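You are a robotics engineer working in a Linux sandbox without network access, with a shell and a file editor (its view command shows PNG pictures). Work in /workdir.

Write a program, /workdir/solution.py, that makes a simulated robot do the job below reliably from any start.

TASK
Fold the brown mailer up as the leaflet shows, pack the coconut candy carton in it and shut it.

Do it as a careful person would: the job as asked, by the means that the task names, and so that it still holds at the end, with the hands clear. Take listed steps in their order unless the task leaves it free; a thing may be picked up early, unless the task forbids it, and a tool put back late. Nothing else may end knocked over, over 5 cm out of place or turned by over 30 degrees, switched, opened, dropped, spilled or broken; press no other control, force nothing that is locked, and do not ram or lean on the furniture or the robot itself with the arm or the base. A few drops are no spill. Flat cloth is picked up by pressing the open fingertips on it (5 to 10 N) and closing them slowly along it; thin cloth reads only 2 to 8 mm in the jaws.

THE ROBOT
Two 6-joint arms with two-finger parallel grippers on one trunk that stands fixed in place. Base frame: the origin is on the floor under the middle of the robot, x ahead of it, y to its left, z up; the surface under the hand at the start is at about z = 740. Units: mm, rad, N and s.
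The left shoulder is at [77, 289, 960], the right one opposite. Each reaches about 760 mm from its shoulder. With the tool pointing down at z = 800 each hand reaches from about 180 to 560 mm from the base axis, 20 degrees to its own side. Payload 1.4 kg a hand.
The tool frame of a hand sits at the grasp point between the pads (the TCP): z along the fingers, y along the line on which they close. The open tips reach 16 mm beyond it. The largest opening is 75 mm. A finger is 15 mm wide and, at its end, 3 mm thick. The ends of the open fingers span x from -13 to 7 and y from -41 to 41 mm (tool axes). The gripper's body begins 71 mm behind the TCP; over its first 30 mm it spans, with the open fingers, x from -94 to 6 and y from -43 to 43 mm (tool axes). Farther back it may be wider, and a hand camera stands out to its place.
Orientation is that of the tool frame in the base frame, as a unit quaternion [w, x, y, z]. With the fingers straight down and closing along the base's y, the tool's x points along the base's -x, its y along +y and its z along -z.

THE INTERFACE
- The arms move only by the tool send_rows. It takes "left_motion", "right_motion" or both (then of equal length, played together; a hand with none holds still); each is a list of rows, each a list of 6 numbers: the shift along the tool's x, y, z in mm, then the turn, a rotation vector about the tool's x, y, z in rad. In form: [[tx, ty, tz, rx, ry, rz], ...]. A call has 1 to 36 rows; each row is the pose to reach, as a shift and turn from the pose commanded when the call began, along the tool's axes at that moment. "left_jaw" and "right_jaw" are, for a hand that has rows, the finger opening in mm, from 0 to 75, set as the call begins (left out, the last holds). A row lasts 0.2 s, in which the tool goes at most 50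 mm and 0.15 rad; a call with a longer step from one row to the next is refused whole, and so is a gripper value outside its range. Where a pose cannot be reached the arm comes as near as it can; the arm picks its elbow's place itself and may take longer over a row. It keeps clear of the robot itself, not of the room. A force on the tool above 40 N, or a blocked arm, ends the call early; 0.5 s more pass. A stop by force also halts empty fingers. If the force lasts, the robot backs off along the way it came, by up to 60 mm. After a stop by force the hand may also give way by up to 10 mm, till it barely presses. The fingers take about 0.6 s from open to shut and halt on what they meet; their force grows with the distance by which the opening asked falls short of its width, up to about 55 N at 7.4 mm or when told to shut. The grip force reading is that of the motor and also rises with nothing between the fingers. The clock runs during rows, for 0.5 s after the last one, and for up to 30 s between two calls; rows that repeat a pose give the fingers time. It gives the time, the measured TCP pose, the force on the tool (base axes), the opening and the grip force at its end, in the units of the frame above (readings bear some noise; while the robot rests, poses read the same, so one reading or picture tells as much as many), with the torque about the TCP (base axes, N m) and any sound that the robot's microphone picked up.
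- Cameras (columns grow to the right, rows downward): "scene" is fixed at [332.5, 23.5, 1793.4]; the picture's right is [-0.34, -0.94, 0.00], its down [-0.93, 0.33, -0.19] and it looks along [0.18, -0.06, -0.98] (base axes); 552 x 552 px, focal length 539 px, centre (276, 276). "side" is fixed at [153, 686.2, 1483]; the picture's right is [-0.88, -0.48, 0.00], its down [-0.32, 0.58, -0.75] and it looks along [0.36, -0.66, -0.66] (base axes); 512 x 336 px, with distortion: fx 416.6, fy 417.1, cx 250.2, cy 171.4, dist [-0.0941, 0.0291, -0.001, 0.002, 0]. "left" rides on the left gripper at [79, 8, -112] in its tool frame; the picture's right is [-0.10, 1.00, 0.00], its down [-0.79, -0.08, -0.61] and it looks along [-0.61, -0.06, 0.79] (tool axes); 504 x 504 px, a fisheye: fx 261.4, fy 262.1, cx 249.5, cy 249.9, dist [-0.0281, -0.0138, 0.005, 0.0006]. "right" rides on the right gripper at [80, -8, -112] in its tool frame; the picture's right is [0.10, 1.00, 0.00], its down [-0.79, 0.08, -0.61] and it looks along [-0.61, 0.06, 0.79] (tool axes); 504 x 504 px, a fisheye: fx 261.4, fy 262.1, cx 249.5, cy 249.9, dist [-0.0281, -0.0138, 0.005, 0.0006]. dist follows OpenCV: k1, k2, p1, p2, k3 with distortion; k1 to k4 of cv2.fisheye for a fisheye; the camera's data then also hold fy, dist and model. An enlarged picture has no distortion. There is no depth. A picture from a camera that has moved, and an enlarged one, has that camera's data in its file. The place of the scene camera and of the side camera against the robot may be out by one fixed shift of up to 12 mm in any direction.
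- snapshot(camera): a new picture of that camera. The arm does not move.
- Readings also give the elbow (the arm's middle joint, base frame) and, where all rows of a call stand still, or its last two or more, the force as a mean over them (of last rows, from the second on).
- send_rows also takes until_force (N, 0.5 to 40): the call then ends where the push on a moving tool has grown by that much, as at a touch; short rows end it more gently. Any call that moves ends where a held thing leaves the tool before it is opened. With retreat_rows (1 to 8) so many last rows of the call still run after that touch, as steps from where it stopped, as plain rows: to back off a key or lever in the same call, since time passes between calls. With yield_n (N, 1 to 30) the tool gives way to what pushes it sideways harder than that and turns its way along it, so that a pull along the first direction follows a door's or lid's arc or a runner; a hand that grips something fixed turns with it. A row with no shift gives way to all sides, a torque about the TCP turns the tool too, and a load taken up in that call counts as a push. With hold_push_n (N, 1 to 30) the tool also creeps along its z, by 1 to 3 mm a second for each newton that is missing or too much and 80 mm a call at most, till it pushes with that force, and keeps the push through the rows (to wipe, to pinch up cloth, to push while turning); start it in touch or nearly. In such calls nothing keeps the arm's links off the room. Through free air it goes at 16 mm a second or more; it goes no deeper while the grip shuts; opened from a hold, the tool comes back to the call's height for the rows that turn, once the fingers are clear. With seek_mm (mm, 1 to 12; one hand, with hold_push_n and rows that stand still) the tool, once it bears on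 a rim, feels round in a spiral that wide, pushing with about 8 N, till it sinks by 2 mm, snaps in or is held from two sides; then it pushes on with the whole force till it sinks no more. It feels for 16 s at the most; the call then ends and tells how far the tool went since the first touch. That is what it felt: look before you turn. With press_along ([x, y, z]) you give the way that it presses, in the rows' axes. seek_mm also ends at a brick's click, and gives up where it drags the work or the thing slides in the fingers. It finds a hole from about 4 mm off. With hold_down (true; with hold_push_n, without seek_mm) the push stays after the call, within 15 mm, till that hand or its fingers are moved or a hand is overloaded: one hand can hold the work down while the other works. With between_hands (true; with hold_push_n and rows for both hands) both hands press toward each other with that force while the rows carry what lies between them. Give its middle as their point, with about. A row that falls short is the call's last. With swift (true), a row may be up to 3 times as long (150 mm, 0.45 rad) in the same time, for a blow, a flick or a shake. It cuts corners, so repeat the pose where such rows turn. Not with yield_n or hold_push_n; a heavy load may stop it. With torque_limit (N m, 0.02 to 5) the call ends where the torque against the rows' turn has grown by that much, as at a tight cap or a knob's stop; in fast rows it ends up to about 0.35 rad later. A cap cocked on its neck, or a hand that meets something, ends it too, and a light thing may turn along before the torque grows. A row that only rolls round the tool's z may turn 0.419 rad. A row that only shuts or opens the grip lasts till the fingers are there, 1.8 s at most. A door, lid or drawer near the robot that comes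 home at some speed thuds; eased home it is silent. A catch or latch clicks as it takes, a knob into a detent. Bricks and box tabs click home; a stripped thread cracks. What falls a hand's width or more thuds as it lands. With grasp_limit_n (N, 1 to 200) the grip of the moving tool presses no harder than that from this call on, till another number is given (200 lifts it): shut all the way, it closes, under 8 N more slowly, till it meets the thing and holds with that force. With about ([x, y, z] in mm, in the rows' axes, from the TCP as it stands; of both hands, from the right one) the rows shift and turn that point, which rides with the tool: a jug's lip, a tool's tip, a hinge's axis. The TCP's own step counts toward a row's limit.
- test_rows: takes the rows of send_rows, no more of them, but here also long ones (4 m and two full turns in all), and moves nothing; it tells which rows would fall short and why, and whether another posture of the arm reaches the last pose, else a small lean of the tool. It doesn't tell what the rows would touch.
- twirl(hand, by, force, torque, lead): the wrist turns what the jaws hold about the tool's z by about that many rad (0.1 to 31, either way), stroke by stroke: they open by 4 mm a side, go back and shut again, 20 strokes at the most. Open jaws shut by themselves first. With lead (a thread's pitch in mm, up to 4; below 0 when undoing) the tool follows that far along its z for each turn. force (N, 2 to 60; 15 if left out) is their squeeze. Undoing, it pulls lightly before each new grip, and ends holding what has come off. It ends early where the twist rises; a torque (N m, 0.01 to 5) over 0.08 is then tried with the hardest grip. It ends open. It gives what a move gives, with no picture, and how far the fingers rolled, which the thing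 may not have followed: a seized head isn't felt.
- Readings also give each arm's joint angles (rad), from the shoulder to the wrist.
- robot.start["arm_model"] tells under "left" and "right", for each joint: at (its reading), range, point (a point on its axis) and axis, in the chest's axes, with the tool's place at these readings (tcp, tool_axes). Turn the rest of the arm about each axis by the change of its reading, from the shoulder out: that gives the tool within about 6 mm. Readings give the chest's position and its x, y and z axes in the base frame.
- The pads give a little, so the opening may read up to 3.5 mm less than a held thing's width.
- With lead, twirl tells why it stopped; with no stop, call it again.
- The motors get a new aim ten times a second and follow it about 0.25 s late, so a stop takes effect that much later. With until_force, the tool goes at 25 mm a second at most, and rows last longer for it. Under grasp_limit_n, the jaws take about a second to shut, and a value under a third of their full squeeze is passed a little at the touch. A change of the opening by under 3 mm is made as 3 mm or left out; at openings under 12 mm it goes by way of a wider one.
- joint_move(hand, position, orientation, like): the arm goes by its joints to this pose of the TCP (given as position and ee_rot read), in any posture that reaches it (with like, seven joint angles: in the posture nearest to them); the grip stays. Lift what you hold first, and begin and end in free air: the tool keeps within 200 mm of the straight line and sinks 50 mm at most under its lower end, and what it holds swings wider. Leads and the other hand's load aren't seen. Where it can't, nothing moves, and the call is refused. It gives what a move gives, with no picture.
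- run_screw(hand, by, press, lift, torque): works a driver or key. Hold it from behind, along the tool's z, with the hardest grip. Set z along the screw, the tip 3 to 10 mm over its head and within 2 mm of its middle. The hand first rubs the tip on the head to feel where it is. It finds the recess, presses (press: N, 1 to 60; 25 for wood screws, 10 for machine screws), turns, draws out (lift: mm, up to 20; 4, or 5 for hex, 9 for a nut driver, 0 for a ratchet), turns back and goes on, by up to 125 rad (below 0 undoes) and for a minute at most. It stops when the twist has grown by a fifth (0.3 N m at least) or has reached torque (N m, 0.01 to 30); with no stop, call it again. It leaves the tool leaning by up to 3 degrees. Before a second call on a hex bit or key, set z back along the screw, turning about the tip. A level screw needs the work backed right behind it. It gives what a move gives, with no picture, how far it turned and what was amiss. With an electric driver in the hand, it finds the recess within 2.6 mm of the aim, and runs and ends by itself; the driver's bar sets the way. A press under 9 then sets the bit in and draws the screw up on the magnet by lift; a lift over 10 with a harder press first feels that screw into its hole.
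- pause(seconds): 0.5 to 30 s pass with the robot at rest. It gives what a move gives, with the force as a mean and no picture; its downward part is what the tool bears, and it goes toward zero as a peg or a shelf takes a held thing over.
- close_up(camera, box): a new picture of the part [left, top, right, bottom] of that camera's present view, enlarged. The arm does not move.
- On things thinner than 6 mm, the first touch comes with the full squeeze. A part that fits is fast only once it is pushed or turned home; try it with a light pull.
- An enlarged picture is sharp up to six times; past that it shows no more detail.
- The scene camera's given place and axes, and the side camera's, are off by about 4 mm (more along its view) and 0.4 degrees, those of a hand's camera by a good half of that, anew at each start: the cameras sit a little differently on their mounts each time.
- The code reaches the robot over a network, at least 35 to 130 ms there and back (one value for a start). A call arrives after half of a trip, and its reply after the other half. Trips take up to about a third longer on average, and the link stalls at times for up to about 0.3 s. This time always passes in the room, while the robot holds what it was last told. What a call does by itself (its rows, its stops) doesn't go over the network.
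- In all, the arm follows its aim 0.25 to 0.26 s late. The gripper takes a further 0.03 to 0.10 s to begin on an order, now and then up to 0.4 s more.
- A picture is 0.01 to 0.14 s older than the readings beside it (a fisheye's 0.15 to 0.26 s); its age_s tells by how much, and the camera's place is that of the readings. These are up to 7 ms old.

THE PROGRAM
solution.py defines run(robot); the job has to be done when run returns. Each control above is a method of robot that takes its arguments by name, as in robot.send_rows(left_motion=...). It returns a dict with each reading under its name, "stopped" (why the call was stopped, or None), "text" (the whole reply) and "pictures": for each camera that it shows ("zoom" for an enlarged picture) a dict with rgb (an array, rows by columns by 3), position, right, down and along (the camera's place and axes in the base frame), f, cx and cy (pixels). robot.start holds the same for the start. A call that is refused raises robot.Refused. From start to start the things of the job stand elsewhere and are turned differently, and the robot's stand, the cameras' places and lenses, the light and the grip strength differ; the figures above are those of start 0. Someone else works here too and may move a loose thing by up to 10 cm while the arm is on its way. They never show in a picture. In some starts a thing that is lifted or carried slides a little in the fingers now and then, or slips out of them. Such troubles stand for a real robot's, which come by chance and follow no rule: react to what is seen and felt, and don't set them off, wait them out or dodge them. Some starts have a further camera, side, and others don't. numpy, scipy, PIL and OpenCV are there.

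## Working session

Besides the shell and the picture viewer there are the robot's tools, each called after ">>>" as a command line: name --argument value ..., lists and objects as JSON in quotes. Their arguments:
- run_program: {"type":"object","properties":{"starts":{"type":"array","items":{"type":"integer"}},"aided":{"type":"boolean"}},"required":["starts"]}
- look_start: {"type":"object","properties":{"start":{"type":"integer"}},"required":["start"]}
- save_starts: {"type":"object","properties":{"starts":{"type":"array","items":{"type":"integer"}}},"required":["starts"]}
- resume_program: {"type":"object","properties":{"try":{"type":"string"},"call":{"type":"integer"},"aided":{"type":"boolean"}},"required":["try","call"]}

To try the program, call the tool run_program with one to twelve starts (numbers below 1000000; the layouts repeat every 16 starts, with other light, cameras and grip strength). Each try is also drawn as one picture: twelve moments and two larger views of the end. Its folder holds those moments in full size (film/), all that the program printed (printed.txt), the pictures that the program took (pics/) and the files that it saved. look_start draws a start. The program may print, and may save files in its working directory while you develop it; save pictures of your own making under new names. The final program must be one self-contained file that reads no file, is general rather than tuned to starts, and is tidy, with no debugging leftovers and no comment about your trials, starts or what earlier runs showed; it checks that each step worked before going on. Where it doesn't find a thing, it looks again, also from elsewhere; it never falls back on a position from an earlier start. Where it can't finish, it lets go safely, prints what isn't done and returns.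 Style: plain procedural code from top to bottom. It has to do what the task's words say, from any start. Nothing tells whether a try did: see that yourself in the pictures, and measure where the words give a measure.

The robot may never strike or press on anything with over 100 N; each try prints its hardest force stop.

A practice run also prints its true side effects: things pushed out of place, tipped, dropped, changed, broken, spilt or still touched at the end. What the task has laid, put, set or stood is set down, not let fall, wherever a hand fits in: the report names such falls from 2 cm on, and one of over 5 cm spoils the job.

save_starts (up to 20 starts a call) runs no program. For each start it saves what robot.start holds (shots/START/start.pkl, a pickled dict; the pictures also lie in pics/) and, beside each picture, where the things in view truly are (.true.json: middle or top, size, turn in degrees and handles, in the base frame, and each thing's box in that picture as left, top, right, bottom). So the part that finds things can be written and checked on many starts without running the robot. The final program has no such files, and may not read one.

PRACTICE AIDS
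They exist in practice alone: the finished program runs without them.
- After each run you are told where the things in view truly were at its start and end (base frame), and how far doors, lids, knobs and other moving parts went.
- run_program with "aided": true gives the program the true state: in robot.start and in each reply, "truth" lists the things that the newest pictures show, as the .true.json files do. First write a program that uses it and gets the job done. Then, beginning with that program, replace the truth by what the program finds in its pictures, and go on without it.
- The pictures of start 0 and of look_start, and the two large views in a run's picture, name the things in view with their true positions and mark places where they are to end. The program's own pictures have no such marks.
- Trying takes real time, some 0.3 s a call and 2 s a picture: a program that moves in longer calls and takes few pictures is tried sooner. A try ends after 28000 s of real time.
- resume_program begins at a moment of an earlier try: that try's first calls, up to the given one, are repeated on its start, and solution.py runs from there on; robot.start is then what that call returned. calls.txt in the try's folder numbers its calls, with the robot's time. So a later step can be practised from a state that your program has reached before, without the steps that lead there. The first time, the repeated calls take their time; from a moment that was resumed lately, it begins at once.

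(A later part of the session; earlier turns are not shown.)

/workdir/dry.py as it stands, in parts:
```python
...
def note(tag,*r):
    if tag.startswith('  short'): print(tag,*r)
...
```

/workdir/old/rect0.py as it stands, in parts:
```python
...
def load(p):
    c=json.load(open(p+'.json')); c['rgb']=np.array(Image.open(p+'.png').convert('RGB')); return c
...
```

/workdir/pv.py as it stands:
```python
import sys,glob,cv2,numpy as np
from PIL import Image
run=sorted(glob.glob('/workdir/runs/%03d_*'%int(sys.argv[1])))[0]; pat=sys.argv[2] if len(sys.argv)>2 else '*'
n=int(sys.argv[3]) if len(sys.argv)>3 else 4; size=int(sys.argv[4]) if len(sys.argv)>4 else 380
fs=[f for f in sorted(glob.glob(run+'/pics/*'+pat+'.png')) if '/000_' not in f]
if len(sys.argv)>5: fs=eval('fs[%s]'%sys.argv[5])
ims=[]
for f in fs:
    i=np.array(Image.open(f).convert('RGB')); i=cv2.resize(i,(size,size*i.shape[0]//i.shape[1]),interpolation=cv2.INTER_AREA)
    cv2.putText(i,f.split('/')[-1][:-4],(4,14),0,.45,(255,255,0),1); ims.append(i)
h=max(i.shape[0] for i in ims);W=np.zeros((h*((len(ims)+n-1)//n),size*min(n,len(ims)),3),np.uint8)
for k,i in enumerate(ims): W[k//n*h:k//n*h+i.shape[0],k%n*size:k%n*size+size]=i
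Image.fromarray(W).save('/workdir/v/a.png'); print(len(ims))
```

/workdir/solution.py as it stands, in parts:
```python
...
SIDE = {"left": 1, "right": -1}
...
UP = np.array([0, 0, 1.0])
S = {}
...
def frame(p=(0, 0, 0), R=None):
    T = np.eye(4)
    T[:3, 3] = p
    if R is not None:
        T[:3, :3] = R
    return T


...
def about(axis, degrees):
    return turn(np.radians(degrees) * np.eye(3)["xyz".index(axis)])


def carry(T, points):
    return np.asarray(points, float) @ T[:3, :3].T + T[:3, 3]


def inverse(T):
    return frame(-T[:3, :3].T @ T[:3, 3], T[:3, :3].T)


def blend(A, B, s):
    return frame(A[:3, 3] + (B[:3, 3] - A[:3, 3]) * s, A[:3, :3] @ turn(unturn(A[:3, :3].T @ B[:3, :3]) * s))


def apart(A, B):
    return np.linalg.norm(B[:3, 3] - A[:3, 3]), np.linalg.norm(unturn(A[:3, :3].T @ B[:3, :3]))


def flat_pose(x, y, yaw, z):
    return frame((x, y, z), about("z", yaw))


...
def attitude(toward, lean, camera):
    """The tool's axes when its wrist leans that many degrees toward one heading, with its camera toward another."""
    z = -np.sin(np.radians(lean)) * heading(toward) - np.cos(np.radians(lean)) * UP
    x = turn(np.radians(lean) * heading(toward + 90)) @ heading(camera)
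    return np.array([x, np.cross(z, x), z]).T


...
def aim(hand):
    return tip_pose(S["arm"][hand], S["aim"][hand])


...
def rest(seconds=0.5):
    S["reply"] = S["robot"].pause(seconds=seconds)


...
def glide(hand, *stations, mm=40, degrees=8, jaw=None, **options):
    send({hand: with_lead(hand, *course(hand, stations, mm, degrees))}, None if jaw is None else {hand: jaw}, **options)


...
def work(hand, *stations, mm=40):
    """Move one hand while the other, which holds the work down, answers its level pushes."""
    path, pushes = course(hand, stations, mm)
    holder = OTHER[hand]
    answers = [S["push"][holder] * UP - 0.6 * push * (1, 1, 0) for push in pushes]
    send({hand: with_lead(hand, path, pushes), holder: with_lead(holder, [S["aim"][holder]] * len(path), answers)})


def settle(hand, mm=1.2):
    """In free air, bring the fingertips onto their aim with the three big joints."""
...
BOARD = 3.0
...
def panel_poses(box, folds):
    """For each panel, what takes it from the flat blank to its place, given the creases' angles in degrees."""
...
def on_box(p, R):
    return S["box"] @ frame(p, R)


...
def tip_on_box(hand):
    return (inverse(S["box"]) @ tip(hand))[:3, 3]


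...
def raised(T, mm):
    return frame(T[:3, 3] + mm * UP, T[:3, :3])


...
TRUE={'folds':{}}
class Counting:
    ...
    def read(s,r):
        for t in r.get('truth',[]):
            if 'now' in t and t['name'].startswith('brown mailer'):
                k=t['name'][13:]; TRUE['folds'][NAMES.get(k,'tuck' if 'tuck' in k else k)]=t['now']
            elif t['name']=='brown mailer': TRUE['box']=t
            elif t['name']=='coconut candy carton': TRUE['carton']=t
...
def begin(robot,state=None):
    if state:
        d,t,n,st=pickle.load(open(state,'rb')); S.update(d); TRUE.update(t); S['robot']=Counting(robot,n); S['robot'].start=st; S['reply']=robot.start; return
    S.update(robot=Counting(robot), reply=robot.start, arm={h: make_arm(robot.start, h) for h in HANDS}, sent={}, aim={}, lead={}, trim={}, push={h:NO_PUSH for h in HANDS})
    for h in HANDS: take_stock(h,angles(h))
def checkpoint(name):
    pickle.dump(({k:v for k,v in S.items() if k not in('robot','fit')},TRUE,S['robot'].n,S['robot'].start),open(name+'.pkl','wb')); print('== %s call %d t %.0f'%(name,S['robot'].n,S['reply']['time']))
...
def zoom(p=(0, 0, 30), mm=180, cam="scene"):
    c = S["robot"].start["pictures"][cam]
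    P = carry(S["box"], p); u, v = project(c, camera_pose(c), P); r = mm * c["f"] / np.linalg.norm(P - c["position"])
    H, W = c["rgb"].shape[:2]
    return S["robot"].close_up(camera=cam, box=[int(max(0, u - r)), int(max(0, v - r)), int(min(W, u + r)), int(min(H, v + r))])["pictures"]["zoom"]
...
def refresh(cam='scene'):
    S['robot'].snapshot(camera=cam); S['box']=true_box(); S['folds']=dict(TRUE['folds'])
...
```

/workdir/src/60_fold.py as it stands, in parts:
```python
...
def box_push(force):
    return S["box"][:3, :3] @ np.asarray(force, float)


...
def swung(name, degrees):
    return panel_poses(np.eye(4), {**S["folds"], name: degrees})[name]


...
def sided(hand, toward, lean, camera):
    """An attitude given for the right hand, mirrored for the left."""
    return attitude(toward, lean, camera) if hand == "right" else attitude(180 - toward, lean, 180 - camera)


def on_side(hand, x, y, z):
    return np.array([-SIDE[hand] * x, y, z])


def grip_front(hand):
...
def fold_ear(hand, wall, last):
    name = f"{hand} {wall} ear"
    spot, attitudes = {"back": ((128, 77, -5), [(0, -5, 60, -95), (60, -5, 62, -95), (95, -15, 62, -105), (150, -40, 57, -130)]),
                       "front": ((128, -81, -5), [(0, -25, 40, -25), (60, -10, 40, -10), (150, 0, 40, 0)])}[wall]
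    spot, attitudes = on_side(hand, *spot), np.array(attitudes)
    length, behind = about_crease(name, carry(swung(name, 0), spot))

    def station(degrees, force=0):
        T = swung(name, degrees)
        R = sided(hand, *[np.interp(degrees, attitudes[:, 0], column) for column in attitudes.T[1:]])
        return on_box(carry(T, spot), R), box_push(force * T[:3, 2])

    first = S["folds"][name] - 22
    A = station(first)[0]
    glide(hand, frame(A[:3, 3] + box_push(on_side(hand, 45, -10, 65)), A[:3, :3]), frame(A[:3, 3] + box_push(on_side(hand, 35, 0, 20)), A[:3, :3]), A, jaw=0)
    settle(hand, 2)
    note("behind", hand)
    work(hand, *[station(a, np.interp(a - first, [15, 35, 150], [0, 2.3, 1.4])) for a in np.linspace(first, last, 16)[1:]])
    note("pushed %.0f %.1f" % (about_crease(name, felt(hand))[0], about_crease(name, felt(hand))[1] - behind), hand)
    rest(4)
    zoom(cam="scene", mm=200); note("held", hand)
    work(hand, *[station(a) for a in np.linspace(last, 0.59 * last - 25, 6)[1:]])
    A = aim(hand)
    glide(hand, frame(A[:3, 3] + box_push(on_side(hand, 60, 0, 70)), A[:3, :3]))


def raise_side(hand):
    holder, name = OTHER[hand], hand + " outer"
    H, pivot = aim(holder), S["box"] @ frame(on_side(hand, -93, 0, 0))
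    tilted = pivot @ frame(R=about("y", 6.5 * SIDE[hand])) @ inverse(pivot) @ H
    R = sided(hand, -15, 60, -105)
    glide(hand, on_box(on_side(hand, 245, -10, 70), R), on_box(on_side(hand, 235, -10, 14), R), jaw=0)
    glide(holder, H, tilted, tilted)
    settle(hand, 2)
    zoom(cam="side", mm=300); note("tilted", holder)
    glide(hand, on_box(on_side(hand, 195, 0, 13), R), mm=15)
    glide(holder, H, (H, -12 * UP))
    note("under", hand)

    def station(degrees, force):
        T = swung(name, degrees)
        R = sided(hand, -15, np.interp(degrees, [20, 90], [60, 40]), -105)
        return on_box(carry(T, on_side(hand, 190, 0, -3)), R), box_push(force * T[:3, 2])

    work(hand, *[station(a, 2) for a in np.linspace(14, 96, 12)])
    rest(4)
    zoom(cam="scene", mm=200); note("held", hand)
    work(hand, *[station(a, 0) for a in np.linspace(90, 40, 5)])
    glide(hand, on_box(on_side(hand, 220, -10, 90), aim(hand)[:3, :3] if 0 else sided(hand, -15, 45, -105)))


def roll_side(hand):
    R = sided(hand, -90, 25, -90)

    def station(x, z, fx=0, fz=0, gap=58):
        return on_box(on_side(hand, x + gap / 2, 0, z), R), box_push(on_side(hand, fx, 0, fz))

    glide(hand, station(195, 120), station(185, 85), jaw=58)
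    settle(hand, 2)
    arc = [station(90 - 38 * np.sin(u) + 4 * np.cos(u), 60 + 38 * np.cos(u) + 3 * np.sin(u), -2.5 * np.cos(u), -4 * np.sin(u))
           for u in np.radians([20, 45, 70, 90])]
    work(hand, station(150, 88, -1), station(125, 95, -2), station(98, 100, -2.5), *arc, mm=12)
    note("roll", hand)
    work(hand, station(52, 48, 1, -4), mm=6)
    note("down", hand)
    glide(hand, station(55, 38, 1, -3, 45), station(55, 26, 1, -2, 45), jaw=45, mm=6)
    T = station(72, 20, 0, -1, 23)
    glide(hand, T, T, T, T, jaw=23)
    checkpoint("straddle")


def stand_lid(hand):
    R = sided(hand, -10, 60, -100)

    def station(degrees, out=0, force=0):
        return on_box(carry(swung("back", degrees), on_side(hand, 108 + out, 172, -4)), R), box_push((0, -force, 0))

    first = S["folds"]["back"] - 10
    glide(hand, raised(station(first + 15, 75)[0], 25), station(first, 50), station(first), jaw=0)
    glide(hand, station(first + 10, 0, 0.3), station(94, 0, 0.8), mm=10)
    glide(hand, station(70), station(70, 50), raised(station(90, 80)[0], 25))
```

```bash
cd /workdir; python pv.py 39 zoom 3 520 -3:; cat runs/039_start11/calls.txt | tail -18; python - <<'EOF'
import pickle,dev
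d=pickle.load(open('/workdir/runs/039_start11/rroll.pkl','rb'))[0]
r=d['reply']; print([k for k in r if not k.startswith(('left','right'))]); print(r['text'][:1500])
EOF
```

```text
3
169 245.5 s send_rows
170 247.0 s send_rows
171 249.0 s send_rows
172 251.1 s send_rows
173 253.1 s send_rows
174 254.8 s send_rows
175 254.9 s close_up
176 256.1 s send_rows
177 257.2 s send_rows
178 258.2 s send_rows
179 259.3 s send_rows
180 259.4 s close_up
181 260.4 s send_rows
182 261.9 s send_rows
183 264.2 s send_rows
184 266.8 s send_rows
185 266.9 s snapshot
186 267.1 s close_up
['stopped', 'text', 'time', 'chest position', 'chest axes', 'truth', 'pictures']
time: 266.8
left_position: [380.4, 52.5, 787.6]
left_ee_rot: [0.191, 0.656, 0.708, -0.179]
left_wrist_force: [-0.9, -0.5, 11.6]
left_wrist_torque: [-0.22, -0.13, 0.2]
left_finger_gap: 2.5
left_grip_force: 50.7
left_joint angles: [0.565, 0.552, 0.0, 1.958, 0.298, 1.152, -0.859]
left_elbow: [194.1, 215.1, 1184.9]
right_position: [378.7, -227.0, 883.6]
right_ee_rot: [0.144, 0.007, 0.976, 0.161]
right_wrist_force: [-4.6, 0.6, -0.9]
right_wrist_torque: [-0.04, -0.08, -0.12]
right_finger_gap: 39.6
right_grip_force: 0.2
right_joint angles: [0.059, 0.155, 0.0, 2.079, 0.586, 1.272, 0.122]
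right_elbow: [120.8, -296.0, 1220.9]
right joints allow a turn about the tool's z of: [1.92, -2.269]
chest position: [-0.0, -0.1, 959.9]
chest axes: [[1.0, 0.0, 0.0002], [0.0, 1.0, 0.0], [-0.0002, 0.0, 1.0]]
```

View /workdir/v/a.png

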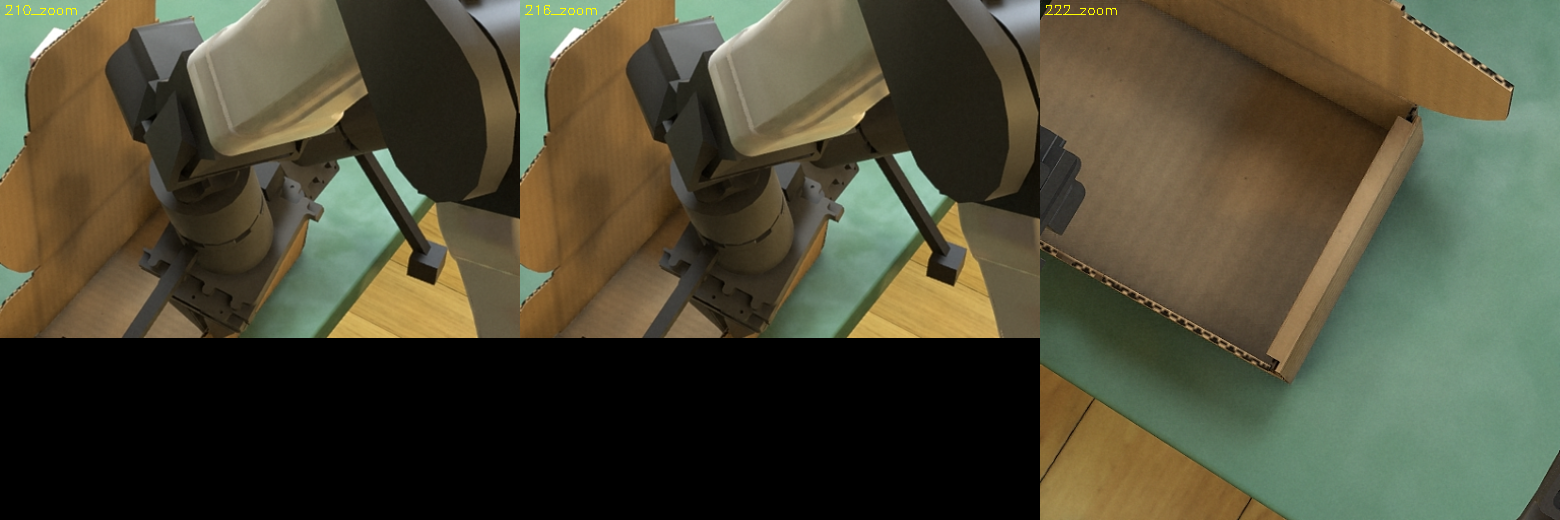

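```bash
cd /workdir
cat > exp.py <<'EOF'
def run(robot):
    begin(robot,'/workdir/runs/039_start11/rroll.pkl'); F=TRUE['folds']; S['folds']=dict(F); hand='right'
    st=lambda z,f=0:(on_box((80,0,z),attitude(-10,55,-100)),-f*UP)
    def tell(t): print('%s F %.0f tip %s  outer %.1f top %.1f inner %.1f back %.0f front %.0f'%(t,S['reply']['right_wrist_force'][2],tip_on_box('right'),F['right outer'],F['right top'],F['right inner'],F['back'],F['front']))
    glide(hand,st(100),st(75),jaw=0); settle(hand,1.5)
    for f in (0,5,10,15,22):
        glide(hand,st(63,f),mm=4); tell('press %d'%f)
    print(S['reply']['text'][-300:])
    glide(hand,st(63),st(80)); tell('off'); rest(5); tell('later')
    glide('right',on_box((220,-60,130),attitude(-40,25,-90))); refresh(); zoom(p=(70,0,30),cam='scene',mm=110); checkpoint('rseat')
EOF
cat src/*.py exp.py > solution.py
```

```text
(no output)
```

>>> resume_program --try "039_start11" --call 186 --aided true

```text
start 11: the program ran to its end; ended at 286 s after 14 calls; force stops 0; side effects: candy box front is still touched; picture: runs/040_start11/film.png
truly, at the start (base frame, mm): brown mailer middle [443.0, 19.0, 741.0], turned -85.0 degrees; coconut candy carton middle [644.0, -161.0, 756.0], turned 1.0 degrees; brown mailer inside top [447.0, 19.0, 743.0], turned -85.0 degrees; brown mailer right front ear middle [367.0, -105.0, 741.0], turned to -0.0 degrees (shut 90.0, open 0.0); brown mailer left front ear middle [346.0, 126.0, 741.0], turned to -0.0 degrees (shut 90.0, open 0.0); brown mailer right wall top middle [456.0, -136.0, 741.0], turned to 0.0 degrees (shut 90.0, open 0.0); brown mailer right inner wall middle [459.0, -167.0, 741.0], turned to 0.0 degrees (shut 90.0, open 0.0); brown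 mailer left outer wall middle [432.0, 141.0, 741.0], turned to -0.0 degrees (shut 90.0, open 0.0); brown mailer right outer wall middle [454.0, -103.0, 741.0], turned to -0.0 degrees (shut 90.0, open 0.0); brown mailer left wall top middle [429.0, 173.0, 741.0], turned to 0.0 degrees (shut 90.0, open 0.0); brown mailer left inner wall middle [426.0, 204.0, 741.0], turned to 0.0 degrees (shut 90.0, open 0.0); brown mailer front wall middle [355.0, 11.0, 741.0], turned to -0.0 degrees (shut 90.0, open 0.0); brown mailer left back ear middle [519.0, 142.0, 741.0], turned to 0.0 degrees (shut 90.0, open 0.0); brown mailer right back ear middle [539.0, -89.0, 741.0], turned to 0.0 degrees (shut 90.0, open 0.0); brown mailer back wall middle [530.0, 26.0, 741.0], turned to -0.0 degrees (shut 90.0, open 0.0); brown mailer left lid wing middle [608.0, 137.0, 741.0], turned to 0.0 degrees (shut 90.0, open 0.0)
truly, at the end (base frame, mm): brown mailer middle [449.0, 8.0, 742.0], turned -87.0 degrees; coconut candy carton middle [649.0, -163.0, 756.0], turned 13.0 degrees; brown mailer inside top [453.0, 8.0, 743.0], turned -87.0 degrees; brown mailer front wall middle [389.0, 4.0, 770.0], turned to 88.5 degrees (shut 90.0, open 0.0); brown mailer left front ear middle [380.0, 120.0, 769.0], turned to -6.4 degrees (shut 90.0, open 0.0); brown mailer left outer wall middle [442.0, 130.0, 742.0], turned to 0.6 degrees (shut 90.0, open 0.0); brown mailer left wall top middle [440.0, 162.0, 742.0], turned to 0.2 degrees (shut 90.0, open 0.0); brown mailer back wall middle [509.0, 11.0, 771.0], turned to 87.8 degrees (shut 90.0, open 0.0); brown mailer left back ear middle [505.0, 127.0, 769.0], turned to -5.6 degrees (shut 90.0, open 0.0); brown mailer right front ear middle [420.0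, -84.0, 770.0], turned to 89.5 degrees (shut 90.0, open 0.0); brown mailer right inner wall middle [454.0, -79.0, 771.0], turned to 90.1 degrees (shut 90.0, open 0.0); brown mailer lid middle [512.0, 11.0, 857.0], turned to 0.2 degrees (shut 90.0, open 0.0); brown mailer left lid wing middle [506.0, 114.0, 858.0], turned to 0.0 degrees (shut 90.0, open 0.0); brown mailer right wall top middle [454.0, -83.0, 800.0], turned to 89.2 degrees (shut 90.0, open 0.0); brown mailer left inner wall middle [439.0, 194.0, 743.0], turned to 0.1 degrees (shut 90.0, open 0.0); brown mailer right outer wall middle [454.0, -86.0, 771.0], turned to 89.5 degrees (shut 90.0, open 0.0)
truly, parts that move: brown mailer right front ear turns from 90 (shut) to 0 (open) degrees: -0 at the start, -0 to 89.8 on the way, 89.5 at the end; brown mailer left front ear turns from 90 (shut) to 0 (open) degrees: -0 at the start, -6.4 to -0 on the way, -6.4 at the end; brown mailer right wall top turns from 90 (shut) to 0 (open) degrees: 0 at the start, 0 to 89.2 on the way, 89.2 at the end; brown mailer right inner wall turns from 90 (shut) to 0 (open) degrees: 0 at the start, 0 to 106.7 on the way, 90.1 at the end; brown mailer left outer wall turns from 90 (shut) to 0 (open) degrees: -0 at the start, -0 to 0.7 on the way, 0.6 at the end; brown mailer right outer wall turns from 90 (shut) to 0 (open) degrees: -0 at the start, -0 to 90.3 on the way, 89.5 at the end; brown mailer left wall top turns from 90 (shut) to 0 (open) degrees: 0 at the start, 0 to 0.3 on the way, 0.2 at the end; brown mailer left inner wall turns from 90 (shut) to 0 (open) degrees: 0 at the start, 0 to 0.1 on the way, 0.1 at the end
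press 0 F 2 tip [78.4 -3.  65.2]  outer 89.7 top 74.1 inner 104.9 back 84 front 88
press 5 F 5 tip [79.3 -3.6 59. ]  outer 89.6 top 77.9 inner 101.2 back 84 front 88
   HEARD 193 ['heard: click, click']
press 10 F 9 tip [79.1 -3.3 57.7]  outer 89.6 top 81.1 inner 98.1 back 84 front 88
press 15 F 13 tip [79.6 -3.7 56. ]  outer 89.6 top 81.1 inner 98.1 back 88 front 88
press 22 F 19 tip [79.9 -4.  54.1]  outer 89.5 top 89.1 inner 91.1 back 88 front 88
0
right_grip_force: 39.4
right_joint angles: [0.182, 0.803, 0.0, 1.756, 0.199, 0.689, 0.485]
right_elbow: [267.2, -262.0, 1142.9]
right joints allow a turn about the tool's z of: [1.571, -2.618]
chest position: [-0.4, 0.0, 960.2]
chest axes: [[1.0, 0.0, 0.0004], [0.0, 1.0, 0.0], [-0.0004, 0.0, 1.0]]
off F -2 tip [78.4 -1.6 79.4]  outer 89.5 top 89.2 inner 90.1 back 88 front 88
later F -2 tip [77.4 -2.  84. ]  outer 89.5 top 89.2 inner 90.1 back 88 front 88
== rseat call 200 t 285
```

```bash
cd /workdir
cat > exp.py <<'EOF'
def run(robot):
    begin(robot,'/workdir/runs/038_start11/straddle.pkl'); F=TRUE['folds']; S['folds']=dict(F); hand='right'
    def tell(t): print('%s gap %.1f grip %.1f F %.0f tip %s  outer %.1f top %.1f inner %.1f back %.0f'%(t,S['reply']['right_finger_gap'],S['reply']['right_grip_force'],S['reply']['right_wrist_force'][2],tip_on_box('right'),F['right outer'],F['right top'],F['right inner'],F['back']))
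    st=lambda z,f=0,x=90,t=9:(on_box((x,0,z),about('y',-t)@attitude(-90,25,-90)),-f*UP)
    glide(hand,st(20,0,87),mm=10,degrees=5); tell('tilted')
    work(hand,st(20,4,88),jaw=0,grasp_limit_n=40) if 0 else None
    glide(hand,st(20,2),st(20,6),st(19,12),st(18,18),st(17,22),st(17,22),st(17,22),jaw=0,grasp_limit_n=36); tell('pinch')
    work(hand,st(14,28),mm=3); tell('  down')
    work(hand,st(tip_on_box(hand)[2]+3,6)); tell('eased'); glide(hand,*[(aim(hand),-3*UP)]*3,jaw=40,grasp_limit_n=200); tell('open')
    glide('right',raised(aim('right'),90)); tell('after')
EOF
cat src/*.py exp.py > solution.py
```

```text
(no output)
```

>>> resume_program --try "038_start11" --call 171 --aided true

```text
start 11: the program ran to its end; ended at 257 s after 6 calls; force stops 0; side effects: candy box front is still touched; picture: runs/041_start11/film.png
truly, at the start (base frame, mm): brown mailer middle [443.0, 19.0, 741.0], turned -85.0 degrees; coconut candy carton middle [644.0, -161.0, 756.0], turned 1.0 degrees; brown mailer inside top [447.0, 19.0, 743.0], turned -85.0 degrees; brown mailer right front ear middle [367.0, -105.0, 741.0], turned to -0.0 degrees (shut 90.0, open 0.0); brown mailer left front ear middle [346.0, 126.0, 741.0], turned to -0.0 degrees (shut 90.0, open 0.0); brown mailer right wall top middle [456.0, -136.0, 741.0], turned to 0.0 degrees (shut 90.0, open 0.0); brown mailer right inner wall middle [459.0, -167.0, 741.0], turned to 0.0 degrees (shut 90.0, open 0.0); brown mailer left outer wall middle [432.0, 141.0, 741.0], turned to -0.0 degrees (shut 90.0, open 0.0); brown mailer right outer wall middle [454.0, -103.0, 741.0], turned to -0.0 degrees (shut 90.0, open 0.0); brown mailer left wall top middle [429.0, 173.0,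 741.0], turned to 0.0 degrees (shut 90.0, open 0.0); brown mailer left inner wall middle [426.0, 204.0, 741.0], turned to 0.0 degrees (shut 90.0, open 0.0); brown mailer front wall middle [355.0, 11.0, 741.0], turned to -0.0 degrees (shut 90.0, open 0.0); brown mailer left back ear middle [519.0, 142.0, 741.0], turned to 0.0 degrees (shut 90.0, open 0.0); brown mailer right back ear middle [539.0, -89.0, 741.0], turned to 0.0 degrees (shut 90.0, open 0.0); brown mailer back wall middle [530.0, 26.0, 741.0], turned to -0.0 degrees (shut 90.0, open 0.0); brown mailer left lid wing middle [608.0, 137.0, 741.0], turned to 0.0 degrees (shut 90.0, open 0.0)
truly, at the end (base frame, mm): brown mailer middle [440.0, 4.0, 742.0], turned -89.0 degrees; coconut candy carton middle [649.0, -163.0, 756.0], turned 13.0 degrees; brown mailer inside top [444.0, 4.0, 743.0], turned -89.0 degrees; brown mailer front wall middle [381.0, 3.0, 770.0], turned to 89.8 degrees (shut 90.0, open 0.0); brown mailer right wall top middle [442.0, -86.0, 800.0], turned to 74.3 degrees (shut 90.0, open 0.0); brown mailer left front ear middle [376.0, 119.0, 769.0], turned to -6.4 degrees (shut 90.0, open 0.0); brown mailer right lid wing middle [511.0, -98.0, 858.0], turned to 1.4 degrees (shut 90.0, open 0.0); brown mailer right inner wall middle [442.0, -82.0, 773.0], turned to 104.8 degrees (shut 90.0, open 0.0); brown mailer right outer wall middle [442.0, -89.0, 771.0], turned to 89.7 degrees (shut 90.0, open 0.0); brown mailer right back ear middle [478.0, -85.0, 772.0], turned to 89.5 degrees (shut 90.0, open 0.0); brown mailer left outer wall middle [438.0, 126.0, 742.0], turned to 0.7 degrees (shut 90.0, open 0.0); brown mailer right front ear middle [409.0, -87.0, 769.0], turned to 89.5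 degrees (shut 90.0, open 0.0); brown mailer lid middle [510.0, 5.0, 856.0], turned to 1.1 degrees (shut 90.0, open 0.0); brown mailer left wall top middle [437.0, 159.0, 742.0], turned to 0.3 degrees (shut 90.0, open 0.0); brown mailer back wall middle [502.0, 5.0, 771.0], turned to 84.0 degrees (shut 90.0, open 0.0); brown mailer tuck flap middle [516.0, 5.0, 939.0], turned to 1.3 degrees (shut 90.0, open 0.0)
truly, parts that move: brown mailer right front ear turns from 90 (shut) to 0 (open) degrees: -0 at the start, -0 to 92.8 on the way, 89.5 at the end; brown mailer left front ear turns from 90 (shut) to 0 (open) degrees: -0 at the start, -6.4 to -0 on the way, -6.4 at the end; brown mailer right wall top turns from 90 (shut) to 0 (open) degrees: 0 at the start, 0 to 87.8 on the way, 74.3 at the end; brown mailer right inner wall turns from 90 (shut) to 0 (open) degrees: 0 at the start, 0 to 106.8 on the way, 104.8 at the end; brown mailer left outer wall turns from 90 (shut) to 0 (open) degrees: -0 at the start, -0 to 0.7 on the way, 0.7 at the end; brown mailer right outer wall turns from 90 (shut) to 0 (open) degrees: -0 at the start, -0 to 90.6 on the way, 89.7 at the end; brown mailer left wall top turns from 90 (shut) to 0 (open) degrees: 0 at the start, 0 to 0.3 on the way, 0.3 at the end; brown mailer left inner wall turns from 90 (shut) to 0 (open) degrees: 0 at the start, 0 to 0 on the way, 0 at the end
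tilted gap 16.8 grip 17.2 F 3 tip [84.2  3.1 22.7]  outer 90.6 top 71.0 inner 100.8 back 84
pinch gap 11.6 grip 28.9 F 24 tip [89.  -0.2 18. ]  outer 90.4 top 73.4 inner 106.8 back 84
  down gap 11.4 grip 28.4 F 30 tip [90.5 -3.9 12.5]  outer 90.4 top 73.8 inner 106.4 back 84
eased gap 11.4 grip 27.4 F 8 tip [87.5  4.  21.8]  outer 90.4 top 74.4 inner 105.9 back 84
open gap 40.4 grip 0.1 F 2 tip [90.3  0.3 21.1]  outer 89.7 top 74.3 inner 104.8 back 84
after gap 40.4 grip 0.0 F -1 tip [ 85.2  11.5 112.3]  outer 89.7 top 74.3 inner 104.8 back 84
```

```bash
cd /workdir; python - <<'EOF'
s=open('src/60_fold.py').read()
a=s.index('    glide(hand, station(55, 38'); b=s.index('def stand_lid')
s=s[:a]+'''    glide(hand, station(55, 38, 1, -3, 45), station(55, 26, 1, -2, 45), jaw=45, mm=6)
    tilted = about("y", 9 * SIDE[hand]) @ R

    def astride(x, z, force):
        return on_box(on_side(hand, x, 0, z), tilted), -force * UP

    glide(hand, *[astride(81, 20, 1)] * 3, jaw=30)
    note("astride", hand)
    glide(hand, *[astride(*v) for v in ((86, 20, 2), (89, 20, 6), (90, 19, 12), (90, 18, 18), (90, 17, 22), (90, 17, 22),
                                        (90, 17, 22), (90, 16, 24))], jaw=0, grasp_limit_n=36)
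    note("pinch %.1f %.1f" % (S["reply"][hand + "_finger_gap"], S["reply"][hand + "_grip_force"]), hand)
    glide(hand, astride(90, 21, 6))
    glide(hand, *[astride(90, 21, 3)] * 3, astride(88, 80, 0), jaw=40, grasp_limit_n=200)
    note("open", hand)


def seat_side(hand):
    def station(z, force=0):
        return on_box(on_side(hand, 80, 0, z), sided(hand, -10, 55, -100)), -force * UP

    glide(hand, raised(aim(hand), 15), station(95), station(75), jaw=0)
    settle(hand, 1.5)
    glide(hand, station(63), station(63, 24), station(63, 24), mm=4)
    note("seated", hand)
    glide(hand, station(63), station(95))


def let_go(hand):
    T = aim(hand)
    glide(hand, T, T, T, raised(T, 70), jaw=45)


def stand_by(hand):
    glide(hand, on_box(on_side(hand, 235, -70, 150), sided(hand, -45, 30, -90)))


def move_box(hand, goal):
    start, held = S["box"], inverse(S["box"]) @ aim(hand)
    glide(hand, *[blend(start, goal, s) @ held for s in np.linspace(0, 1, int(np.degrees(apart(start, goal)[1]) / 5) + 2)[1:]])
    S["box"] = goal


'''+s[b:]
s=s.replace('''    glide(hand, on_box(on_side(hand, 220, -10, 90), aim(hand)[:3, :3] if 0 else sided(hand, -15, 45, -105)))''','''    glide(hand, on_box(on_side(hand, 220, -10, 90), sided(hand, -15, 45, -105)))''')
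s=s.replace('''    zoom(cam="side", mm=300); note("tilted", holder)''','''    note("tilted", holder)''').replace('''zoom(cam="scene", mm=200); note("held", hand)''','note("held", hand)')
open('src/60_fold.py','w').write(s)
EOF
cat > exp.py <<'EOF'
def run(robot):
    begin(robot,'/workdir/runs/040_start11/rseat.pkl'); F=TRUE['folds']; S['folds']=dict(F); G=flat_pose(440,0,-90,740)
    let_go('left'); stand_by('left'); refresh(); grip_front('right'); move_box('right',G); glide('right',(aim('right'),-10*UP)); refresh(); note('held','right')
    fold_ear('left','back',155); refresh(); note('after','left')
    fold_ear('left','front',148); refresh(); note('after','left')
    raise_side('left'); refresh(); note('after','left')
    roll_side('left'); refresh(); seat_side('left'); stand_by('left'); refresh(); note('after','left'); zoom(mm=200); checkpoint('tray')
EOF
python dry.py; cat src/*.py exp.py > solution.py
```

```text
   ! run:4 fold_ear:139 {'left': (5, 'body', 'left wing')}
   ! run:7 seat_side:207 {'left': (1, 'body', 'left wing')}
   ! run:7 seat_side:209 {'left': (0, 'body', 'left wing')}
   ! run:7 seat_side:211 {'left': (0, 'body', 'left wing')}
== tray 71
```

>>> resume_program --try "040_start11" --call 200 --aided true

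```text
start 11: the program ran to its end; ended at 386 s after 60 calls; force stops 0; side effects: candy box front is still touched; picture: runs/042_start11/film.png
truly, at the start (base frame, mm): brown mailer middle [443.0, 19.0, 741.0], turned -85.0 degrees; coconut candy carton middle [644.0, -161.0, 756.0], turned 1.0 degrees; brown mailer inside top [447.0, 19.0, 743.0], turned -85.0 degrees; brown mailer right front ear middle [367.0, -105.0, 741.0], turned to -0.0 degrees (shut 90.0, open 0.0); brown mailer left front ear middle [346.0, 126.0, 741.0], turned to -0.0 degrees (shut 90.0, open 0.0); brown mailer right wall top middle [456.0, -136.0, 741.0], turned to 0.0 degrees (shut 90.0, open 0.0); brown mailer right inner wall middle [459.0, -167.0, 741.0], turned to 0.0 degrees (shut 90.0, open 0.0); brown mailer left outer wall middle [432.0, 141.0, 741.0], turned to -0.0 degrees (shut 90.0, open 0.0); brown mailer right outer wall middle [454.0, -103.0, 741.0], turned to -0.0 degrees (shut 90.0, open 0.0); brown mailer left wall top middle [429.0, 173.0, 741.0], turned to 0.0 degrees (shut 90.0, open 0.0); brown mailer left inner wall middle [426.0, 204.0, 741.0], turned to 0.0 degrees (shut 90.0, open 0.0); brown mailer front wall middle [355.0, 11.0, 741.0], turned to -0.0 degrees (shut 90.0, open 0.0); brown mailer left back ear middle [519.0, 142.0, 741.0], turned to 0.0 degrees (shut 90.0, open 0.0); brown mailer right back ear middle [539.0, -89.0, 741.0], turned to 0.0 degrees (shut 90.0, open 0.0); brown mailer back wall middle [530.0, 26.0, 741.0], turned to -0.0 degrees (shut 90.0, open 0.0); brown mailer left lid wing middle [608.0, 137.0, 741.0], turned to 0.0 degrees (shut 90.0, open 0.0)
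truly, at the end (base frame, mm): brown mailer middle [439.0, -3.0, 742.0], turned -90.0 degrees; coconut candy carton middle [649.0, -163.0, 756.0], turned 13.0 degrees; brown mailer inside top [443.0, -3.0, 743.0], turned -90.0 degrees; brown mailer front wall middle [380.0, -3.0, 770.0], turned to 89.9 degrees (shut 90.0, open 0.0); brown mailer right inner wall middle [439.0, -90.0, 771.0], turned to 90.2 degrees (shut 90.0, open 0.0); brown mailer right wall top middle [439.0, -93.0, 800.0], turned to 89.1 degrees (shut 90.0, open 0.0); brown mailer right outer wall middle [439.0, -97.0, 771.0], turned to 89.5 degrees (shut 90.0, open 0.0); brown mailer right back ear middle [472.0, -93.0, 770.0], turned to 89.5 degrees (shut 90.0, open 0.0); brown mailer back wall middle [498.0, -3.0, 771.0], turned to 89.3 degrees (shut 90.0, open 0.0); brown mailer left front ear middle [407.0, 87.0, 769.0], turned to 89.5 degrees (shut 90.0, open 0.0); brown mailer right lid wing middle [500.0, -107.0, 858.0], turned to 0.4 degrees (shut 90.0, open 0.0); brown mailer lid middle [501.0, -3.0, 857.0], turned to -1.0 degrees (shut 90.0, open 0.0); brown mailer left inner wall middle [439.0, 83.0, 770.0], turned to 84.8 degrees (shut 90.0, open 0.0); brown mailer left wall top middle [440.0, 87.0, 799.0], turned to 94.8 degrees (shut 90.0, open 0.0); brown mailer left outer wall middle [440.0, 90.0, 771.0], turned to 89.6 degrees (shut 90.0, open 0.0); brown mailer left back ear middle [473.0, 87.0, 770.0], turned to 89.5 degrees (shut 90.0, open 0.0)
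truly, parts that move: brown mailer right front ear turns from 90 (shut) to 0 (open) degrees: -0 at the start, -0 to 89.5 on the way, 89.5 at the end; brown mailer left front ear turns from 90 (shut) to 0 (open) degrees: -0 at the start, -6.4 to 156.2 on the way, 89.5 at the end; brown mailer right wall top turns from 90 (shut) to 0 (open) degrees: 0 at the start, 0 to 89.2 on the way, 89.1 at the end; brown mailer right inner wall turns from 90 (shut) to 0 (open) degrees: 0 at the start, 0 to 104.9 on the way, 90.2 at the end; brown mailer left outer wall turns from 90 (shut) to 0 (open) degrees: -0 at the start, -0 to 90.4 on the way, 89.6 at the end; brown mailer right outer wall turns from 90 (shut) to 0 (open) degrees: -0 at the start, -0 to 89.7 on the way, 89.5 at the end; brown mailer left wall top turns from 90 (shut) to 0 (open) degrees: 0 at the start, 0 to 99.6 on the way, 94.8 at the end; brown mailer left inner wall turns from 90 (shut) to 0 (open) degrees: 0 at the start, 0 to 99.3 on the way, 84.8 at the end
held r 44,-60,28.4 F-1,2,6 Rfe=90 Lfe=-6 Rtop=89 Rinner=90 Router=90 front=90 Lbe=-6 Rbe=90 back=88 tuck=1 441,-2,742 -90
behind l -120,83,16.9 F-2,7,-3  
pushed 39 155.2 l -57,38,21.1 F-0,2,-4 Lbe=149 
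held l -58,41,22.1 F-1,2,-4 Lbe=152 
after l -172,35,91.6 F-0,-0,-3 Lbe=88 
behind l -120,-82,23.9 F1,3,-1  
pushed 37 153.6 l -60,-38,24.0 F-0,1,0 Lfe=155 
held l -59,-39,24.1 F-1,1,0 Lfe=156 
after l -175,-20,96.6 F0,-1,-2 Lfe=90 
tilted r 50,-61,35.9 F-2,4,-1  438,-5,752 -91 tilt 6
under l -195,-1,10.9 F-3,3,-3 Louter=10 Ltop=5 Linner=4 439,-3,742 -90
held l -82,3,99.7 F-3,-5,1 Louter=90 Ltop=9 Linner=8 Lbe=90 
after l -222,8,98.6 F1,-0,-1 Louter=49 Ltop=1 Linner=1 Lbe=88 
roll l -83,0,61.3 F-0,1,4 Louter=90 Ltop=79 Linner=12 Lbe=90 439,-3,741 -90
down l -85,0,47.3 F-0,1,6 Ltop=99 
astride l -82,2,25.5 F-5,-4,4 Linner=56 
   HEARD 249 ['heard: click, click']
pinch 11.7 30.7 l -91,-3,18.7 F-2,-3,27 Ltop=81 Linner=99 
open l -79,9,85.6 F-0,0,-1 Linner=98 439,-3,742 -90
seated l -85,-2,52.2 F0,1,19 Ltop=95 Linner=85 back=89 Lwing=-1 439,-3,741 -90
after l -233,-70,153.0 F1,4,-1 lid=-1 439,-3,742 -90
== tray call 260 t 385
```

```bash
cd /workdir
cat > src/70_shut.py <<'EOF'


# ---------------------------------------------------------------- the lid

def fold_wing(hand, last):
    name, spot = hand + " wing", on_side(hand, 116, 162, -5)
    attitudes = np.array([(0, -8, 65, -98), (60, -8, 65, -98), (95, -20, 65, -110), (150, -42, 62, -132)])
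    upright = S["folds"]["lid"]

    def station(degrees, force=0):
        S["folds"]["lid"] = upright + 1.8 * force * np.cos(np.radians(degrees))
        T = swung(name, degrees)
        R = sided(hand, *[np.interp(degrees, attitudes[:, 0], column) for column in attitudes.T[1:]])
        return on_box(carry(T, spot), R), box_push(force * T[:3, 2])

    A = station(-25)[0]
    glide(hand, shifted(A, hand, 50, -15, 30), shifted(A, hand, 35, 0, 5), A, jaw=0)
    settle(hand, 2)
    note("behind", hand)
    steps = np.linspace(-25, last, 17)[1:]
    work(hand, *[station(a, np.interp(a, [-10, 15, 60, 110], [0, 4.8, 4.2, 3])) for a in steps[:8]])
    note("half", hand)
    work(hand, *[station(a, np.interp(a, [-10, 15, 60, 110], [0, 4.8, 4.2, 3])) for a in steps[8:]])
    note("pushed", hand)
    rest(4)
    note("held", hand)
    work(hand, *[station(a) for a in np.linspace(last, 0.59 * last - 25, 6)[1:]])
    glide(hand, shifted(aim(hand), hand, 60, 0, 30))


def on_tuck(lid, tuck, out=0):
    """The right hand's pose as it holds the tuck's end from the side."""
    T = panel_poses(S["box"], dict(S["folds"], lid=lid, tuck=tuck))["tuck"]
    return T @ frame((62 + out, 263, BOARD / 2), np.array([[0, 1, 0], [0, 0, -1], [-1, 0, 0]]).T)


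def fold_tuck():
    lid = S["folds"]["lid"]
    glide("right", on_tuck(lid, 35, 110), on_tuck(lid, 0, 70), on_tuck(lid, 0, 40), jaw=50)
    settle("right", 2)
    glide("right", on_tuck(lid, 0), mm=15)
    settle("right", 1.5)
    glide("right", *[on_tuck(lid, 0)] * 4, jaw=0)
    note("gripped %.1f" % S["reply"]["right_finger_gap"], "right")
    work("right", *[on_tuck(lid, a) for a in np.linspace(0, 108, 15)[1:]])
    note("folded", "right")


def swing_lid():
    lid = S["folds"]["lid"]
    for a in np.linspace(lid, 48, 5)[1:]:
        glide("right", (on_tuck(a, 105), -np.interp(a, [12, 48], [6, 2.5]) * UP), degrees=5)
        note("swing %.0f" % a, "right")
    rest(3)
    T = aim("right")
    glide("right", T, T, on_tuck(40, 95, 45), on_tuck(35, 70, 90), jaw=14)
EOF
cat >> src/60_fold.py <<'EOF'


def shifted(T, hand, x, y, z):
    return frame(T[:3, 3] + box_push(on_side(hand, x, y, z)), T[:3, :3])
EOF
cat > exp.py <<'EOF'
def run(robot):
    begin(robot,'/workdir/runs/042_start11/tray.pkl'); F=TRUE['folds']; S['folds']=dict(F); G=flat_pose(440,0,-90,740)
    let_go('right'); stand_by('right'); refresh()
    C=flat_pose(649,-163,13,740); rel=frame((0,0,13),attitude(180,35,180)); T=C@rel
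    glide('right',raised(T,70),raised(T,35),jaw=75); settle('right',2); glide('right',T,mm=12); settle('right',2)
    glide('right',*[T]*6,jaw=0,grasp_limit_n=8); note('carton %.1f %.1f'%(S['reply']['right_finger_gap'],S['reply']['right_grip_force']),'right')
    P=S['box']@flat_pose(0,4,180,3)@rel; W=1.5*UP
    glide('right',(raised(T,90),W),(frame(S['box'][:3,3]+box_push((190,-20,110)),P[:3,:3]),W),(raised(P,90),W),(raised(P,12),W),mm=25); settle('right',2)
    glide('right',(P,-2*UP),mm=5); note('placed','right'); glide('right',P,P,P,raised(P,90),jaw=70,grasp_limit_n=200); print(TRUE['carton'])
    refresh(); grip_front('right'); move_box('right',G); glide('right',(aim('right'),-10*UP)); refresh(); note('held','right'); checkpoint('packed')
    fold_wing('left',148); refresh(); note('after','left')
    let_go('right'); stand_by('right'); refresh(); grip_front('left'); move_box('left',G); glide('left',(aim('left'),-10*UP)); refresh(); note('held','left')
    fold_wing('right',148); refresh(); note('after','right')
    glide('left',aim('left')); move_box('left',flat_pose(440,70,-90,740)); glide('left',(aim('left'),-10*UP)); refresh(); zoom(mm=200); checkpoint('wings')
    fold_tuck(); zoom(mm=250); let_go('left'); stand_by('left'); checkpoint('tuck')
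    swing_lid(); refresh(); note('after','right'); zoom(mm=200); checkpoint('swung')
EOF
python dry.py; cat src/*.py exp.py > solution.py
```

```text
   ! run:8  {'right': (-1, 'wrist', 'tuck')}
   ! run:9  {'right': (-1, 'wrist', 'tuck')}
   ! run:9  {'right': (-1, 'wrist', 'tuck')}Traceback (most recent call last):
  File "/workdir/dry.py", line 49, in <module>
    G['run'](None)
    ~~~~~~~~^^^^^^
  File "<string>", line 9, in run
KeyError: 'carton'
```

```bash
cd /workdir; sed -i "s/attitude(180,35,180)); T=C/attitude(180,44,180)); T=C/; s/flat_pose(0,4,180,3)/flat_pose(8,0,180,3)/; s/print(TRUE\['carton'\])/print(TRUE.get('carton'))/" exp.py; python dry.py; cat src/*.py exp.py > solution.py
```

```text
   ! run:8  {'right': (-1, 'wrist', 'tuck')}
   ! run:9  {'right': (-1, 'wrist', 'tuck')}
   ! run:9  {'right': (-1, 'wrist', 'tuck')}
None
== packed 25
   ! run:12 grip_front:115 {'left': (5, 'body', 'tuck')}
== wings 61Traceback (most recent call last):
  File "/workdir/dry.py", line 49, in <module>
    G['run'](None)
    ~~~~~~~~^^^^^^
  File "<string>", line 15, in run
  File "/workdir/src/70_shut.py", line 39, in fold_tuck
    glide("right", on_tuck(lid, 35, 110), on_tuck(lid, 0, 70), on_tuck(lid, 0, 40), jaw=50)
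    ~~~~~^^^^^^^^^^^^^^^^^^^^^^^^^^^^^^^^^^^^^^^^^^^^^^^^^^^^^^^^^^^^^^^^^^^^^^^^^^^^^^^^^^
  File "/workdir/src/20_move.py", line 126, in glide
    send({hand: with_lead(hand, *course(hand, stations, mm, degrees))}, None if jaw is None else {hand: jaw}, **options)
                                 ~~~~~~^^^^^^^^^^^^^^^^^^^^^^^^^^^^^
  File "/workdir/src/20_move.py", line 116, in course
    raise Failed(f"the {hand} hand cannot reach {blend(A, B, k / n)[:3, 3].round()}")
dev.Failed: the right hand cannot reach [ 486. -102.  940.]
```

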